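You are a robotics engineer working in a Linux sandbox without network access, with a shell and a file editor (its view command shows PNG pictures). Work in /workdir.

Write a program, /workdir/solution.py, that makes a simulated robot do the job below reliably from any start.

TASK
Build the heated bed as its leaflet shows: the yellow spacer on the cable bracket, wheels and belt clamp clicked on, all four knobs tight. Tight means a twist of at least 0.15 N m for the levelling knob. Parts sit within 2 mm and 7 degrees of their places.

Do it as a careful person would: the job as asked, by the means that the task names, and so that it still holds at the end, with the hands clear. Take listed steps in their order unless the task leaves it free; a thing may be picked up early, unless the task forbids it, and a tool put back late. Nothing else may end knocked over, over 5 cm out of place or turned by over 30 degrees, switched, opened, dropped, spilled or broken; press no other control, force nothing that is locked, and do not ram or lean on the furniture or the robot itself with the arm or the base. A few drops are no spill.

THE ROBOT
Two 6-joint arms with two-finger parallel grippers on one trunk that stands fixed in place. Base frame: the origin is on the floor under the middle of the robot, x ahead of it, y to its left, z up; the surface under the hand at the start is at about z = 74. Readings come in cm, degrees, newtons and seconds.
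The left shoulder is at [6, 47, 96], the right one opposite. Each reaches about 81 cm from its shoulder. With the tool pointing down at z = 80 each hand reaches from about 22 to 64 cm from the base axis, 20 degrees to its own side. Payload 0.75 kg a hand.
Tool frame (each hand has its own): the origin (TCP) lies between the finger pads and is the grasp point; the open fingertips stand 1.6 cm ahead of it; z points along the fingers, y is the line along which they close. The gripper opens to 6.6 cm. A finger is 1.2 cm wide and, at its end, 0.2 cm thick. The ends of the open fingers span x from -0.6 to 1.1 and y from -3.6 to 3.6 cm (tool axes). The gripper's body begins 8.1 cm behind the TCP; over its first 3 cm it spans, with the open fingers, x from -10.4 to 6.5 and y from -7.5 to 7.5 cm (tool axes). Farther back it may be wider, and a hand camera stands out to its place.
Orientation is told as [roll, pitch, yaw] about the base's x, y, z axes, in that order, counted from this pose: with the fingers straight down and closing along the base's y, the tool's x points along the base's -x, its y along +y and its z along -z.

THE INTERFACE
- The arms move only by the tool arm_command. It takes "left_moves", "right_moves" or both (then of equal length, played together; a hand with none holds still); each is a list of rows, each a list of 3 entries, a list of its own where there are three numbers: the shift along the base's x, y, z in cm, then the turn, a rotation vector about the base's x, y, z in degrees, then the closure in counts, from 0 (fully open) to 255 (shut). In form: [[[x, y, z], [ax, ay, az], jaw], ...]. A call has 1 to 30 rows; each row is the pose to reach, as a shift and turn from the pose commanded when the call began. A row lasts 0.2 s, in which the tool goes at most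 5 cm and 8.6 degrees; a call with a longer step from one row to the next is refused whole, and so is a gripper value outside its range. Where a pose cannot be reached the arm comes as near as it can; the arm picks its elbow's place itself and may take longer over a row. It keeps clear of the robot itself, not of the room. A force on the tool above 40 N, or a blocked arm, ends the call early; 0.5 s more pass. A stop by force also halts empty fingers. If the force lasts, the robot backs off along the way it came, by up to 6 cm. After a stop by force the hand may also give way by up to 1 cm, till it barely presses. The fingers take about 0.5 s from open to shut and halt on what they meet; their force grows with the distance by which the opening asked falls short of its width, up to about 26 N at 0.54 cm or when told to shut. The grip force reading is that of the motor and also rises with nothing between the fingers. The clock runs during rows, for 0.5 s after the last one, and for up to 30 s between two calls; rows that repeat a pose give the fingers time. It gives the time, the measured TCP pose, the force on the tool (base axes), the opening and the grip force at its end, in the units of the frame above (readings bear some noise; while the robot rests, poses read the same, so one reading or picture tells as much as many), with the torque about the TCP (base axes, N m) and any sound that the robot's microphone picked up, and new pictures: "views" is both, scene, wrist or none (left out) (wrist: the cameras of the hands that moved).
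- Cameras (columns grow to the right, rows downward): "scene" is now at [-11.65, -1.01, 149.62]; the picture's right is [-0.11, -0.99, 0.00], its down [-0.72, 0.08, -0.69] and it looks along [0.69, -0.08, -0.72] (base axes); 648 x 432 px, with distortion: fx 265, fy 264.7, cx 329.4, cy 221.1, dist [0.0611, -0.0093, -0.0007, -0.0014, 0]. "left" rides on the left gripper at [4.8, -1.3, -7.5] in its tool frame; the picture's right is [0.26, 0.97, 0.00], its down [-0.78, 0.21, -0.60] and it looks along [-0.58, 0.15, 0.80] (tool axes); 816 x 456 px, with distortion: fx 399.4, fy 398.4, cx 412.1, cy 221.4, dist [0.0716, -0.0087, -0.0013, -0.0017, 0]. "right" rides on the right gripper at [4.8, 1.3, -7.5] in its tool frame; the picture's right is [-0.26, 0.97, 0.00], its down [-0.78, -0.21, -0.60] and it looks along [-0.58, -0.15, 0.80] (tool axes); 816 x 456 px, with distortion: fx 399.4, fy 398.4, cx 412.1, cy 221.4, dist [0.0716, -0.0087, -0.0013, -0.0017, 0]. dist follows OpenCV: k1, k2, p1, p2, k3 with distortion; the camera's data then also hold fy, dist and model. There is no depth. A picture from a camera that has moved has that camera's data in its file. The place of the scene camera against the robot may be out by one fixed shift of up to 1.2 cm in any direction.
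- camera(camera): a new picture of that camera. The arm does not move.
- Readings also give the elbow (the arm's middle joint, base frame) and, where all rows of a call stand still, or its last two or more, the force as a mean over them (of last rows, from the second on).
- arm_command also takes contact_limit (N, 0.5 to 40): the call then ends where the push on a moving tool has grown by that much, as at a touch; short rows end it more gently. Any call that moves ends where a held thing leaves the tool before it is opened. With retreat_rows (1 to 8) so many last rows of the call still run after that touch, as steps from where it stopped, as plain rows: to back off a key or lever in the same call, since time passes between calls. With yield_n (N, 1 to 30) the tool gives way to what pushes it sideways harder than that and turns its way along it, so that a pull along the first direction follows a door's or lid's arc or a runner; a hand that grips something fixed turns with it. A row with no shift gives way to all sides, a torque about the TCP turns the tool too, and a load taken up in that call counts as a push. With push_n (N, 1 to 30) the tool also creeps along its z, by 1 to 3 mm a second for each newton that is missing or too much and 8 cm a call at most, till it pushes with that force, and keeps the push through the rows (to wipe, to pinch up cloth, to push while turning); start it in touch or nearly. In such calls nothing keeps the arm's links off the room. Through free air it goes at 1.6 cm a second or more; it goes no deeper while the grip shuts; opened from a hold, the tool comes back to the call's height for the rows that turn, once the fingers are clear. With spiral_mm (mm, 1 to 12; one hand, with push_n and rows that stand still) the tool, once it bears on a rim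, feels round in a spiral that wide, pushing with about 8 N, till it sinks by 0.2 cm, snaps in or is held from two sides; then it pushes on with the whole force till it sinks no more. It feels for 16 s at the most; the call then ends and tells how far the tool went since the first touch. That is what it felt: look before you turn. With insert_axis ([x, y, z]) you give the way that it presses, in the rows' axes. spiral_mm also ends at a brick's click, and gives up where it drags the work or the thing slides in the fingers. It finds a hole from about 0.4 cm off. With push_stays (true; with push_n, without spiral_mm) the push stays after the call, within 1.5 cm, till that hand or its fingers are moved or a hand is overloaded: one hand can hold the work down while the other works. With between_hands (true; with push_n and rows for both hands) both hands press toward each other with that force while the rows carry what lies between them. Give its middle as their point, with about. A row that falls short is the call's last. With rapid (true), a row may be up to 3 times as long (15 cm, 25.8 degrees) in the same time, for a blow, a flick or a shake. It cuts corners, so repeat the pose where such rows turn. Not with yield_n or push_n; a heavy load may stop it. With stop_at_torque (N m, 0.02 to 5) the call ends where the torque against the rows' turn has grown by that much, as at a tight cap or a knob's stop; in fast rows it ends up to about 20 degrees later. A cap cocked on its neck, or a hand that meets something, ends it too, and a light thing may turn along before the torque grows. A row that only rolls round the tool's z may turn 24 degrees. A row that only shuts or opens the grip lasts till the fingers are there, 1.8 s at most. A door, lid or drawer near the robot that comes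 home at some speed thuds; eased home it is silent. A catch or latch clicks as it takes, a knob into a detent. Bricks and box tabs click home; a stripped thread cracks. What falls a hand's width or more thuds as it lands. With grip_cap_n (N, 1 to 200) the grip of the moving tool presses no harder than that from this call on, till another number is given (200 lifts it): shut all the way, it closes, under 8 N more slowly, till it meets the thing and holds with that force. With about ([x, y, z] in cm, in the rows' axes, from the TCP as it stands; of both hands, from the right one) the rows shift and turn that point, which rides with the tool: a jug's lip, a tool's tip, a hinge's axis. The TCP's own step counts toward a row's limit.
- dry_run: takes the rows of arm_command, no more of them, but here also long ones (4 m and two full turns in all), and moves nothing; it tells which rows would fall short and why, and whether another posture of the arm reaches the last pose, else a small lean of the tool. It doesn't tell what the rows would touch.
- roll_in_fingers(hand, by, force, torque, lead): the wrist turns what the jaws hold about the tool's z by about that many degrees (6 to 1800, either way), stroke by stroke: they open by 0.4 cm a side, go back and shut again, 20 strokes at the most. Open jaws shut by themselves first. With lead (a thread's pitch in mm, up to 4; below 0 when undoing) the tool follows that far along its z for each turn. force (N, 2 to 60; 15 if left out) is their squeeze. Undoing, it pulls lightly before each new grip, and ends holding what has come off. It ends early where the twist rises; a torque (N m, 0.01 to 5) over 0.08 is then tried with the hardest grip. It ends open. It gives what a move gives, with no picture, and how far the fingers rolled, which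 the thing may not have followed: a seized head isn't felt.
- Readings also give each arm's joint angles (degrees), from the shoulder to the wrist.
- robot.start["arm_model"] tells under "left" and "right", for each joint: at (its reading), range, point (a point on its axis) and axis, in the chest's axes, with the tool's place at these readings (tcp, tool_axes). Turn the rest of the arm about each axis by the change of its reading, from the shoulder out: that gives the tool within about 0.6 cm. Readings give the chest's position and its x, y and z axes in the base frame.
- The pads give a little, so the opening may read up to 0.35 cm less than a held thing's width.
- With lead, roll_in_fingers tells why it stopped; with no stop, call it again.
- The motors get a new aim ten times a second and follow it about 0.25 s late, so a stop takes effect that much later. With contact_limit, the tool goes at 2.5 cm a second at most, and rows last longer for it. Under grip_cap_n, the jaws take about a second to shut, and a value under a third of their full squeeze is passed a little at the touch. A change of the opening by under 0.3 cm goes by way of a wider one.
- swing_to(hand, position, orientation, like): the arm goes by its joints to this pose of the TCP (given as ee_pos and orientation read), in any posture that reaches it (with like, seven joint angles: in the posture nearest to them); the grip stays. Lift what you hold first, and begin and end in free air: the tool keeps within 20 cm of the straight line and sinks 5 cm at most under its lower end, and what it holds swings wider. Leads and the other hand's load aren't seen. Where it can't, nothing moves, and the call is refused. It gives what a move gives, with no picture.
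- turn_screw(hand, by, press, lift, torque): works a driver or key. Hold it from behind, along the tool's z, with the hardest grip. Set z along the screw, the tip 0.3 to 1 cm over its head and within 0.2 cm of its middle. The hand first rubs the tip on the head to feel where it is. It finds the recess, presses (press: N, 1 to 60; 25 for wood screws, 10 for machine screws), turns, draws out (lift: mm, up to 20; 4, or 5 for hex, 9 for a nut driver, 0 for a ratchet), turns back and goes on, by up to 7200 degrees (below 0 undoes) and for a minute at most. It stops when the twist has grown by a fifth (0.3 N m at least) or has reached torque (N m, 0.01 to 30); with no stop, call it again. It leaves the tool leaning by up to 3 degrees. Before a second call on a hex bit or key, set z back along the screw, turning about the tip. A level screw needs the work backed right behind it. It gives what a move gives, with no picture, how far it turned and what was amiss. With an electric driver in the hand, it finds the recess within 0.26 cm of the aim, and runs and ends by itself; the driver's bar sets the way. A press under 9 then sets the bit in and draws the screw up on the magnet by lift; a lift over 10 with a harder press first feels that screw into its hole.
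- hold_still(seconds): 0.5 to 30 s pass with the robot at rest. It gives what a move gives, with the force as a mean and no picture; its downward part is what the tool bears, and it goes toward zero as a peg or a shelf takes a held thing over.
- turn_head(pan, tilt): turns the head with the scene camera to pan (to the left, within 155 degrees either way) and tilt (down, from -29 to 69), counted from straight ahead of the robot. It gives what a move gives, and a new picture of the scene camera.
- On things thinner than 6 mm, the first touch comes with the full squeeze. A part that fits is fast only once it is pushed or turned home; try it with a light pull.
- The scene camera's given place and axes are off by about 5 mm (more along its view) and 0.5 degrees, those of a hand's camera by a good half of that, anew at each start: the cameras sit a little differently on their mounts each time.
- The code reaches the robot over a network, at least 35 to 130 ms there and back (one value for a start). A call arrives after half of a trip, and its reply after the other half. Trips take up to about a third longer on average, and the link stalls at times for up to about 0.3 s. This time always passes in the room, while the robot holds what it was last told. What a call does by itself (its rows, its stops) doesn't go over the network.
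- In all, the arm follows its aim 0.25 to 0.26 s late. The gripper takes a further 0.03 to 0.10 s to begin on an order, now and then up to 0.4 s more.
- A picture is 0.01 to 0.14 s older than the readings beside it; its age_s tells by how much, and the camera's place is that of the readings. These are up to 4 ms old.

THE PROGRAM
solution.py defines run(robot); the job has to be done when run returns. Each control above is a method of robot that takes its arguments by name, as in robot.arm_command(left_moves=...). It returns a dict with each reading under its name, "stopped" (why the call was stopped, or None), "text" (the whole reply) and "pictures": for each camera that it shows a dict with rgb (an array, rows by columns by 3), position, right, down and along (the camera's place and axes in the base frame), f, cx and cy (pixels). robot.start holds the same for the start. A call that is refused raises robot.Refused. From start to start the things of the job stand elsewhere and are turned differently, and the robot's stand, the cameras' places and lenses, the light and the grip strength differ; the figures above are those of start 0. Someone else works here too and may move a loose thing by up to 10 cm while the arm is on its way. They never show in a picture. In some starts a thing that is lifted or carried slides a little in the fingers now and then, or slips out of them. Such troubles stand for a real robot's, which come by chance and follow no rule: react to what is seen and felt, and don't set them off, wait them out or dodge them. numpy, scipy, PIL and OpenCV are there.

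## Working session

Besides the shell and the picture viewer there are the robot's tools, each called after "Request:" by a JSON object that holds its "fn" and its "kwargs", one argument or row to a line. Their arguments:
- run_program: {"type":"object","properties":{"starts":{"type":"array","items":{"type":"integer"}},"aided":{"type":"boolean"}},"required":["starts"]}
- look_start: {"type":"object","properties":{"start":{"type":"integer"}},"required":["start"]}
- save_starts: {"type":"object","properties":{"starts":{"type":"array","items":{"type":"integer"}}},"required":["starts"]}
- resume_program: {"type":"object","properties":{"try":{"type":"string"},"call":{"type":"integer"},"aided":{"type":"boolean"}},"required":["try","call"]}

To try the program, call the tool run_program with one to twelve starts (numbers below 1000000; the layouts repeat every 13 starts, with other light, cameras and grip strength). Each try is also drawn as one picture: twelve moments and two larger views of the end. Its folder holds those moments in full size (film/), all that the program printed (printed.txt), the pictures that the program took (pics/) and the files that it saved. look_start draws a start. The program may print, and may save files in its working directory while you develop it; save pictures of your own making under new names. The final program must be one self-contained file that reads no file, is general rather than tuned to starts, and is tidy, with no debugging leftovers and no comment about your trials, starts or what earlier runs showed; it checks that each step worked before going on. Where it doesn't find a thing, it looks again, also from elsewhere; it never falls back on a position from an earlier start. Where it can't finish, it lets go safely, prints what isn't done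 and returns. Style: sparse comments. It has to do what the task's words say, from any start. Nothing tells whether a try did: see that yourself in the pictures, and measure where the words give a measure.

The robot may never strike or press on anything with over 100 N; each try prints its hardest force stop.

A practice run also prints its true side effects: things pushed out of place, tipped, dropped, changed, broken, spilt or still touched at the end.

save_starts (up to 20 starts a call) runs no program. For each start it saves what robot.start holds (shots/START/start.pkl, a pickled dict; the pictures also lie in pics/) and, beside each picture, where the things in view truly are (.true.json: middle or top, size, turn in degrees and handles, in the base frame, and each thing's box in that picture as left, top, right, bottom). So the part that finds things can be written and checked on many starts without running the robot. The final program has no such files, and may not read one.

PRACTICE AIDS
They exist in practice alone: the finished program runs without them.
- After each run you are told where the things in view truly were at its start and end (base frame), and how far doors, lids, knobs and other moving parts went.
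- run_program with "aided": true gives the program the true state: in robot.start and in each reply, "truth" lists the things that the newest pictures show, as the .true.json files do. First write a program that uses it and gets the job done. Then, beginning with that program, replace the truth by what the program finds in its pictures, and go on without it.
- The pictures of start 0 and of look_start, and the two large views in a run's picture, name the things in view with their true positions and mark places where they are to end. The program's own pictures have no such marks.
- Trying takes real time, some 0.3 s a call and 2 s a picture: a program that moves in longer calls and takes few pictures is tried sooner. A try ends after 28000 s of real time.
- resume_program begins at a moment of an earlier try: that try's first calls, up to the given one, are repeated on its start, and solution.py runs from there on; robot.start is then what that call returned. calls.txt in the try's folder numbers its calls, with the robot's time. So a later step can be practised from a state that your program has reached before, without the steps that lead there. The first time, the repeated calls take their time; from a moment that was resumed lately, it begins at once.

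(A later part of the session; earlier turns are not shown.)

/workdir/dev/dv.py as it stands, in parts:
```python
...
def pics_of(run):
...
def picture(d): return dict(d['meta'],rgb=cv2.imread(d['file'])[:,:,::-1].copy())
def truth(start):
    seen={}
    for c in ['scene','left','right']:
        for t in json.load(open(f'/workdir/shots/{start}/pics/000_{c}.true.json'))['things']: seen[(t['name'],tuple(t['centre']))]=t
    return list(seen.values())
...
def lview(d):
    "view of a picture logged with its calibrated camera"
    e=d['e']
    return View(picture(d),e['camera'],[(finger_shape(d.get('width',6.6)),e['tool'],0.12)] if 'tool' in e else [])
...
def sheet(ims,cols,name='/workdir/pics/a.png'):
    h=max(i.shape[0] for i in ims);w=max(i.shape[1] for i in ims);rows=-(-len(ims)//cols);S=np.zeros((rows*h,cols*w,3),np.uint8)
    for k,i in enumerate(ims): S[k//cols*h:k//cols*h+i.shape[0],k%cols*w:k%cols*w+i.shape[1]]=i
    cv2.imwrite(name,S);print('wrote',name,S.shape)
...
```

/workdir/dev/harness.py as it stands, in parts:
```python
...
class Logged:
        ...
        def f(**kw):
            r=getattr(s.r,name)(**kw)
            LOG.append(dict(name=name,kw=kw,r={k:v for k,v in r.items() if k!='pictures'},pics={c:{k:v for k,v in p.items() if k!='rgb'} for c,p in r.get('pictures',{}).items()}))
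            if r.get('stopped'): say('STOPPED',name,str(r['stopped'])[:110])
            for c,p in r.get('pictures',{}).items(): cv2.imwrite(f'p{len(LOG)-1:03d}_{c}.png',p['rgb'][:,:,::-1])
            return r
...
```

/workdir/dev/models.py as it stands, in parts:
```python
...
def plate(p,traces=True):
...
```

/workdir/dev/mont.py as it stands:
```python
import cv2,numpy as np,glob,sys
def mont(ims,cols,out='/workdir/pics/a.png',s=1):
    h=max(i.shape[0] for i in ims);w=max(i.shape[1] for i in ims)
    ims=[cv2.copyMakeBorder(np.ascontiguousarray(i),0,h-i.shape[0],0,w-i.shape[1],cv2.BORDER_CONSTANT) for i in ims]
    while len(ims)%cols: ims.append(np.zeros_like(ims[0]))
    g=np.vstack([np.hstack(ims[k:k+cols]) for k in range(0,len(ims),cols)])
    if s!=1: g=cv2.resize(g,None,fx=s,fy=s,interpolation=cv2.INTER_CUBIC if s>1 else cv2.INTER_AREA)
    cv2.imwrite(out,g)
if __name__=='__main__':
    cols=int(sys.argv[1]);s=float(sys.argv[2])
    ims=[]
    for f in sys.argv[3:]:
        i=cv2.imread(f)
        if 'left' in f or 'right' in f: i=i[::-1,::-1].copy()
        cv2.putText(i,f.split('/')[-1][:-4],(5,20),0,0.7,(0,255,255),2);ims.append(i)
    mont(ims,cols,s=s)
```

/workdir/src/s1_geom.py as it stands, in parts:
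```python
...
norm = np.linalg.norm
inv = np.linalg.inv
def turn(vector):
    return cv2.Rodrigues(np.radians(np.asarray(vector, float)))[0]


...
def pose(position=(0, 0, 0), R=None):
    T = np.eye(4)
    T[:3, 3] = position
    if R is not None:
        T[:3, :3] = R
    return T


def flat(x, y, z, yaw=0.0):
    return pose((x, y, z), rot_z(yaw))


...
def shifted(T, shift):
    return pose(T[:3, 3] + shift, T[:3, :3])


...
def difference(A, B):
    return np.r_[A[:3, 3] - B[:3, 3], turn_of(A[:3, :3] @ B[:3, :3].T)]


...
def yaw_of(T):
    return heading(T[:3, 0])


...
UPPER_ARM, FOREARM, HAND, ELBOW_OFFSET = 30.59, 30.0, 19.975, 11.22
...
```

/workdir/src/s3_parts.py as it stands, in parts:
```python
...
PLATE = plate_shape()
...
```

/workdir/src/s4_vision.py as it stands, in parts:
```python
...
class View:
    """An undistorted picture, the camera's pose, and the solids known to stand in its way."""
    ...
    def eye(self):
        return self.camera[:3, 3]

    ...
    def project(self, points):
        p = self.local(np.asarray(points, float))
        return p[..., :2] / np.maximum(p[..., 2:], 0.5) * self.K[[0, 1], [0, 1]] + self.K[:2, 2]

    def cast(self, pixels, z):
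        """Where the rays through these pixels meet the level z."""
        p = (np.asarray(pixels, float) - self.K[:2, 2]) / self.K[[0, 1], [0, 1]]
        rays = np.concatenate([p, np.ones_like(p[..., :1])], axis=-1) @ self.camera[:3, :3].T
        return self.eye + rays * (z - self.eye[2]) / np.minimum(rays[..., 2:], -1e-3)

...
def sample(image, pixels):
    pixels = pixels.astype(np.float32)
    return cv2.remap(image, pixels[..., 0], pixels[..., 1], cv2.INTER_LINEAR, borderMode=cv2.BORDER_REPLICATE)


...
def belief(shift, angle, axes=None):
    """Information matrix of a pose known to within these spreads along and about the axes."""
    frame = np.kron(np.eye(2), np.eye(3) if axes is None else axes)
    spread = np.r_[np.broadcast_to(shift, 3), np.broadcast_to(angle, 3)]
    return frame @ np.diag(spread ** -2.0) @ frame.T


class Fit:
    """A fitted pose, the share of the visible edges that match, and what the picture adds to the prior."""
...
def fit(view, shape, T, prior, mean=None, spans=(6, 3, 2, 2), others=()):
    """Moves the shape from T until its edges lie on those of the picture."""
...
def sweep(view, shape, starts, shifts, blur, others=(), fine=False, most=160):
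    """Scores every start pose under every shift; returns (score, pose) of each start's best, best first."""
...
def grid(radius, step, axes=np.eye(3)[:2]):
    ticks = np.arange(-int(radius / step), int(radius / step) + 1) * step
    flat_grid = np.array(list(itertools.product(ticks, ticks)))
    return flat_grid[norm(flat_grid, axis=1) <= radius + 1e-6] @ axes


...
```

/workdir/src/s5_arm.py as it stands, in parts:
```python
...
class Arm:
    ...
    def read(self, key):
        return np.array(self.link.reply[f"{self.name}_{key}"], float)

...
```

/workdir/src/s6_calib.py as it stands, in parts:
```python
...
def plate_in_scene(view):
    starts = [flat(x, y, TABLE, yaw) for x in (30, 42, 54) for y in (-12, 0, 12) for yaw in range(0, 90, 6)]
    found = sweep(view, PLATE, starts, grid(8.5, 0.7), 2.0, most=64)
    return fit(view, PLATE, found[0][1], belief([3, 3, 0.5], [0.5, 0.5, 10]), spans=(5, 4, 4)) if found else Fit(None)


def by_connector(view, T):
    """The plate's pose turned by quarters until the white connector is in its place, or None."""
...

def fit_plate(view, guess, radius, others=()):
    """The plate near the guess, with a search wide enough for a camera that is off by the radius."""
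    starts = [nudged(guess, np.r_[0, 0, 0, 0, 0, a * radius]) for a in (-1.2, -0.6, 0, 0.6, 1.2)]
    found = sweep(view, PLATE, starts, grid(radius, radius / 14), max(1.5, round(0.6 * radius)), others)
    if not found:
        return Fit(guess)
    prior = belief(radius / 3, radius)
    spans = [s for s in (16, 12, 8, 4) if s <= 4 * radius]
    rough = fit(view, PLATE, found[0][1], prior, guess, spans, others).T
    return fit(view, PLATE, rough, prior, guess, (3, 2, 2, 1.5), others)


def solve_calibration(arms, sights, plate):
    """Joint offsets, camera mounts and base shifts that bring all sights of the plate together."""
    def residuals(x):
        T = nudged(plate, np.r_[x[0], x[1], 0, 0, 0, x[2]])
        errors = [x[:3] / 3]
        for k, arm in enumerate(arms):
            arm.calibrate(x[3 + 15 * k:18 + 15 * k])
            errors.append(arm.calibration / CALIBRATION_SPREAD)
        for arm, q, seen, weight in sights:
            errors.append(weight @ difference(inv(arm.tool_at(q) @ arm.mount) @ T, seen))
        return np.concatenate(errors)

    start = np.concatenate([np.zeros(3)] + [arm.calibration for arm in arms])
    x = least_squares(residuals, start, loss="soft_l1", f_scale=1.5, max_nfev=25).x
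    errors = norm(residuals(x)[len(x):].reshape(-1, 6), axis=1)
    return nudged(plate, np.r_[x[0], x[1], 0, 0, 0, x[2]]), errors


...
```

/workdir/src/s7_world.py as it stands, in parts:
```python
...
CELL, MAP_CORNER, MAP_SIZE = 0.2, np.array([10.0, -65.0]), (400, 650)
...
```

View /workdir/pics/a.png

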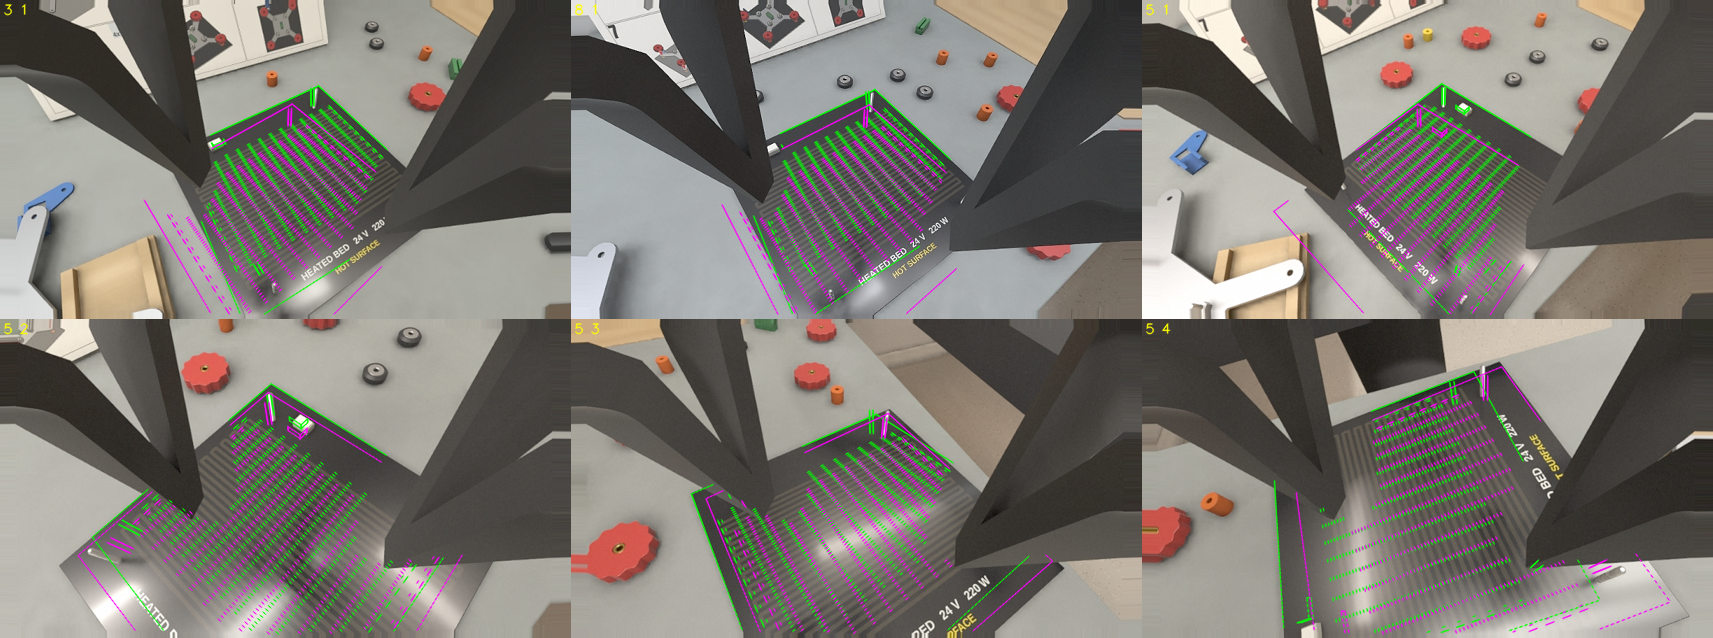

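```bash
cd /workdir; python3 - <<'E'
p='src/s6_calib.py';s=open(p).read()
a=s.index('def fit_plate');b=s.index('def solve_calibration')
s=s[:a]+'''def fit_plate(view, tool, guess, spread):
    """The plate near the guess, seen from a hand whose wrist may be off by the spread, in degrees."""
    wrist = tool @ pose((0, 0, -HAND))
    tilts = grid(spread, 2.0, np.eye(2))
    starts = [wrist @ pose(R=turn([*tilt, roll])) @ inv(wrist) @ guess
              for tilt in tilts for roll in np.linspace(-0.8, 0.8, 3 + 2 * (spread > 4)) * spread]
    prior, best = belief(1 + spread / 4, 1 + spread / 2), Fit(guess)
    for _, T in sweep(view, PLATE, starts, grid(1.6, 0.32), 3.0, most=80)[:8]:
        found = fit(view, PLATE, T, prior, guess, (8, 5, 4, 3, 2, 2, 1.5))
        best = max(best, found, key=lambda item: item.match)
        if best.match > 0.6:
            break
    return best


'''+s[b:]
open(p,'w').write(s)
E
cd dev; cat > t4.py <<'E'
from dv import *
for S in range(1,13):
    P=pics_of(f'023_start{S}');sc=View(picture(P[0]));plate=by_connector(sc,plate_in_scene(sc).T);plate=flat(*plate[:2,3],74,yaw_of(plate));out=[]
    for c in ('left','right'):
      for d in [d for d in P if d['cam']==c][:1]:
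        v=lview(d);v.screens=[(s,T,.5) for s,T,_ in v.screens];t=time.time();f=fit_plate(v,d['e']['tool'],plate,9);out+=[difference(f.T,plate).round(1),round(f.match,2),round(time.time()-t,1)]
    print(S,*out)
E
python3 t4.py
```

```text
1 [-2.6 -1.7  0.4 -1.9  3.7  1.1] 0.89 1.3 [-1.4 -2.3 -0.3 -0.5  2.1 -1. ] 0.6 1.6
2 [-0.7  2.2 -0.3  1.5 -0.1  3.4] 0.79 1.3 [-1.5  0.7 -0.1  1.7  2.4 -4.9] 0.62 1.3
3 [ 0.8 -3.   1.  -1.3 -2.2 -6.2] 0.82 1.3
4 [-0.1  0.9  0.3  1.5 -0.1 -1.4] 0.81 1.2 [ 1.1 -0.2  0.4 -2.2 -3.  -0.6] 0.61 1.4
5 [-0.3 -3.5  1.2 -3.9 -0.8 -2. ] 0.77 1.3 [-0.7 -0.8 -0.1 -0.1  0.4  1.3] 0.58 1.8
6 [ 0.4  0.3 -0.3  0.5  0.3  1.6] 0.88 1.4 [ 0.7 -0.5 -0.3 -1.9 -0.2  1.8] 0.64 1.6
7 [ 1.6  1.  -0.5  4.1 -4.1  0.8] 0.86 1.5 [-0.8 -1.3 -0.7 -2.5  1.1  2.7] 0.58 2.0
8 [ 1.4 -1.6  0.7 -0.3 -2.4 -1.5] 0.87 1.4
9 [ 0.6  0.9 -0.7  1.6  0.5  5.5] 0.79 1.3 [ 0.7 -1.3  0.1 -2.1 -2.7 -0.5] 0.62 1.2
10 [-0.4  0.5 -0.4  1.4 -1.4 -3.7] 0.81 1.4 [-0.1  0.3 -0.4  0.1  0.7 -2. ] 0.61 1.4
11 [-2.9  0.7 -0.6  0.1  5.3 -2.4] 0.8 1.3 [-0.8  0.1 -0.3  1.1  1.9 -2.3] 0.71 1.3
12 [-1.4 -0.8  0.  -0.1  0.7 -3.5] 0.87 1.2 [ 1.1 -2.2 -0.6 -4.2 -2.3 -1.7] 0.67 1.2
```

```bash
cd /workdir/dev; cat > t5.py <<'E'
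from dv import *
def table_points(z):
    i,j=np.indices(MAP_SIZE);return np.dstack([MAP_CORNER[0]+i*CELL,MAP_CORNER[1]+j*CELL,np.full(MAP_SIZE,z)])
ims=[]
for S in range(1,13):
    P=pics_of(f'023_start{S}');v=View(picture(P[0]));f=plate_in_scene(v);p=[t for t in truth(S) if 'plate' in t['name']][0]
    v.camera=shifted(v.camera,np.r_[p['centre'][:2],74]-f.T[:3,3]);px=v.project(table_points(74.))
    im=(sample(v.rgb,px)[::-1,::-1,::-1]*255).astype(np.uint8).copy()
    ims.append(cv2.resize(im,None,fx=.9,fy=.9,interpolation=cv2.INTER_AREA));cv2.putText(ims[-1],str(S),(5,15),0,.5,(0,255,255))
sheet(ims,3)
E
python3 t5.py
```

```text
wrote /workdir/pics/a.png (1440, 1755, 3)
```

View /workdir/pics/a.png

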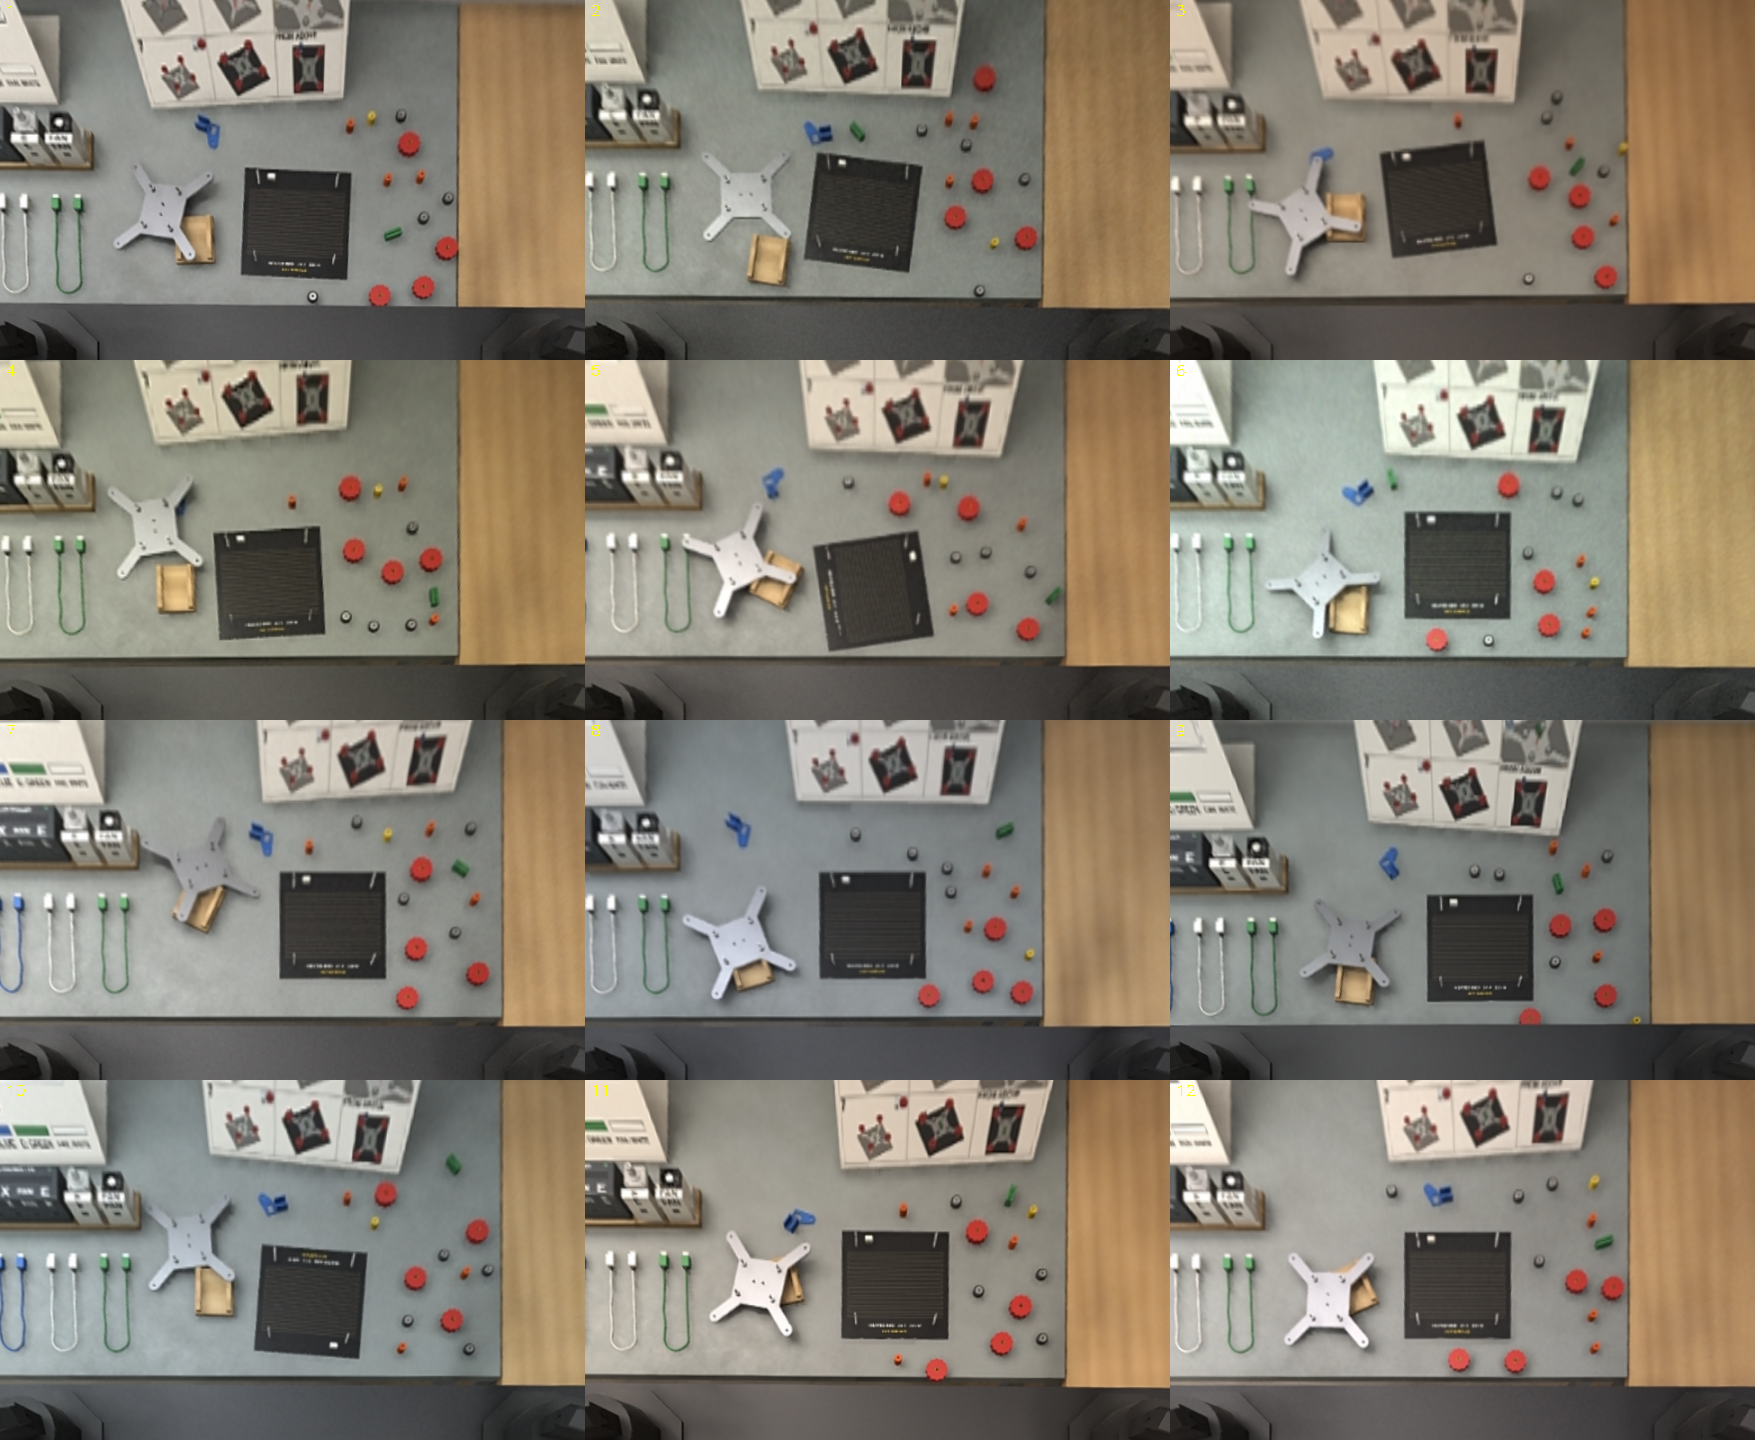

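```bash
cd /workdir/dev; cat > t6.py <<'E'
from dv import *
for S in (1,4,7,8,9,10):
    P=pics_of(f'023_start{S}');v=View(picture(P[0]));L=v.lab[...,0];p=[t for t in truth(S) if 'plate' in t['name']][0]
    c=v.project(np.array([76.,p['centre'][1]-5,82])).astype(int);x0,y0=c[0]-100,max(c[1]-90,0)
    sub=L[y0:y0+170,x0:x0+200];thr=np.percentile(sub,90)-5
    m=cv2.morphologyEx((sub>thr).astype(np.uint8),cv2.MORPH_CLOSE,np.ones((5,5)));n,lab,st,_=cv2.connectedComponentsWithStats(m);k=1+st[1:,4].argmax()
    h=cv2.convexHull(np.argwhere(lab==k)[:,::-1].copy())[:,0]+[x0,y0]
    cs=[h[(h@d).argmax()] for d in np.array([(-1,1),(1,1),(-1,-1),(1,-1)])];a,b=v.cast(np.array(cs[:2]),74.);w=norm(a-b)
    zs=np.arange(74,120,.1);z=zs[np.argmin([abs(norm(np.subtract(*v.cast(np.array(cs[2:]),z)))-w) for z in zs])];t=v.cast(np.array(cs[2:]),z).mean(0)
    print(S,a,b,round(w,1),t,'slope',round((z-74)/(t[0]-(a[0]+b[0])/2),2))
E
python3 t6.py
```

```text
1 [68.094 28.3   74.   ] [71.103 -9.552 74.   ] 38.0 [93.482  9.198 95.5  ] slope 0.9
4 [72.305 29.587 74.   ] [75.717 -0.59  74.   ] 30.4 [ 60.557   7.392 113.6  ] slope -2.94
7 [72.882  6.289 74.   ] [ 77.325 -36.051  74.   ] 42.6 [ 90.702 -13.778  98.8  ] slope 1.59
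8 [71.946 18.125 74.   ] [ 71.277 -23.723  74.   ] 41.9 [ 85.976  -3.099 100.1  ] slope 1.82
9 [68.972 21.01  74.   ] [ 67.295 -20.979  74.   ] 42.0 [81.786 -0.881 99.7  ] slope 1.88
10 [74.154 17.218 74.   ] [ 71.904 -24.22   74.   ] 41.5 [86.114 -4.691 99.5  ] slope 1.95
```

```bash
cd /workdir; ls; wc -l src/*.py dev/*.py; cat dev/build.sh
```

```text
__pycache__
dev
pics
runs
shots
solution.py
src
start0
   137 src/s1_geom.py
   113 src/s2_shape.py
   172 src/s3_parts.py
   219 src/s4_vision.py
   249 src/s5_arm.py
    65 src/s6_calib.py
    82 src/s7_world.py
   216 src/s8_job.py
    35 dev/an1.py
    24 dev/an10.py
    14 dev/an11.py
    28 dev/an12.py
    17 dev/an2.py
    13 dev/an3.py
    34 dev/an4.py
    20 dev/an5.py
    33 dev/an6.py
    49 dev/an7.py
    11 dev/an8.py
    10 dev/an9.py
    76 dev/base0.py
    13 dev/calib_store.py
    69 dev/dv.py
    41 dev/e1.py
    40 dev/e10.py
    38 dev/e11.py
    50 dev/e12.py
     7 dev/e13.py
    18 dev/e14.py
    25 dev/e2.py
    28 dev/e3.py
    42 dev/e4.py
    13 dev/e5.py
     7 dev/e6.py
    21 dev/e7.py
    20 dev/e8.py
    14 dev/e9.py
    25 dev/fing.py
    17 dev/geo.py
    41 dev/h2.py
    38 dev/harness.py
    23 dev/lay.py
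    53 dev/models.py
    16 dev/mont.py
    17 dev/rect0.py
     5 dev/show.py
     4 dev/t1.py
    12 dev/t2.py
     7 dev/t3.py
     7 dev/t4.py
    10 dev/t5.py
    10 dev/t6.py
  2348 total
#!/bin/bash
cd /workdir; cat src/s*.py dev/harness.py $(for f in "$@"; do echo dev/$f.py; done) > solution.py; python3 -m py_compile solution.py
```

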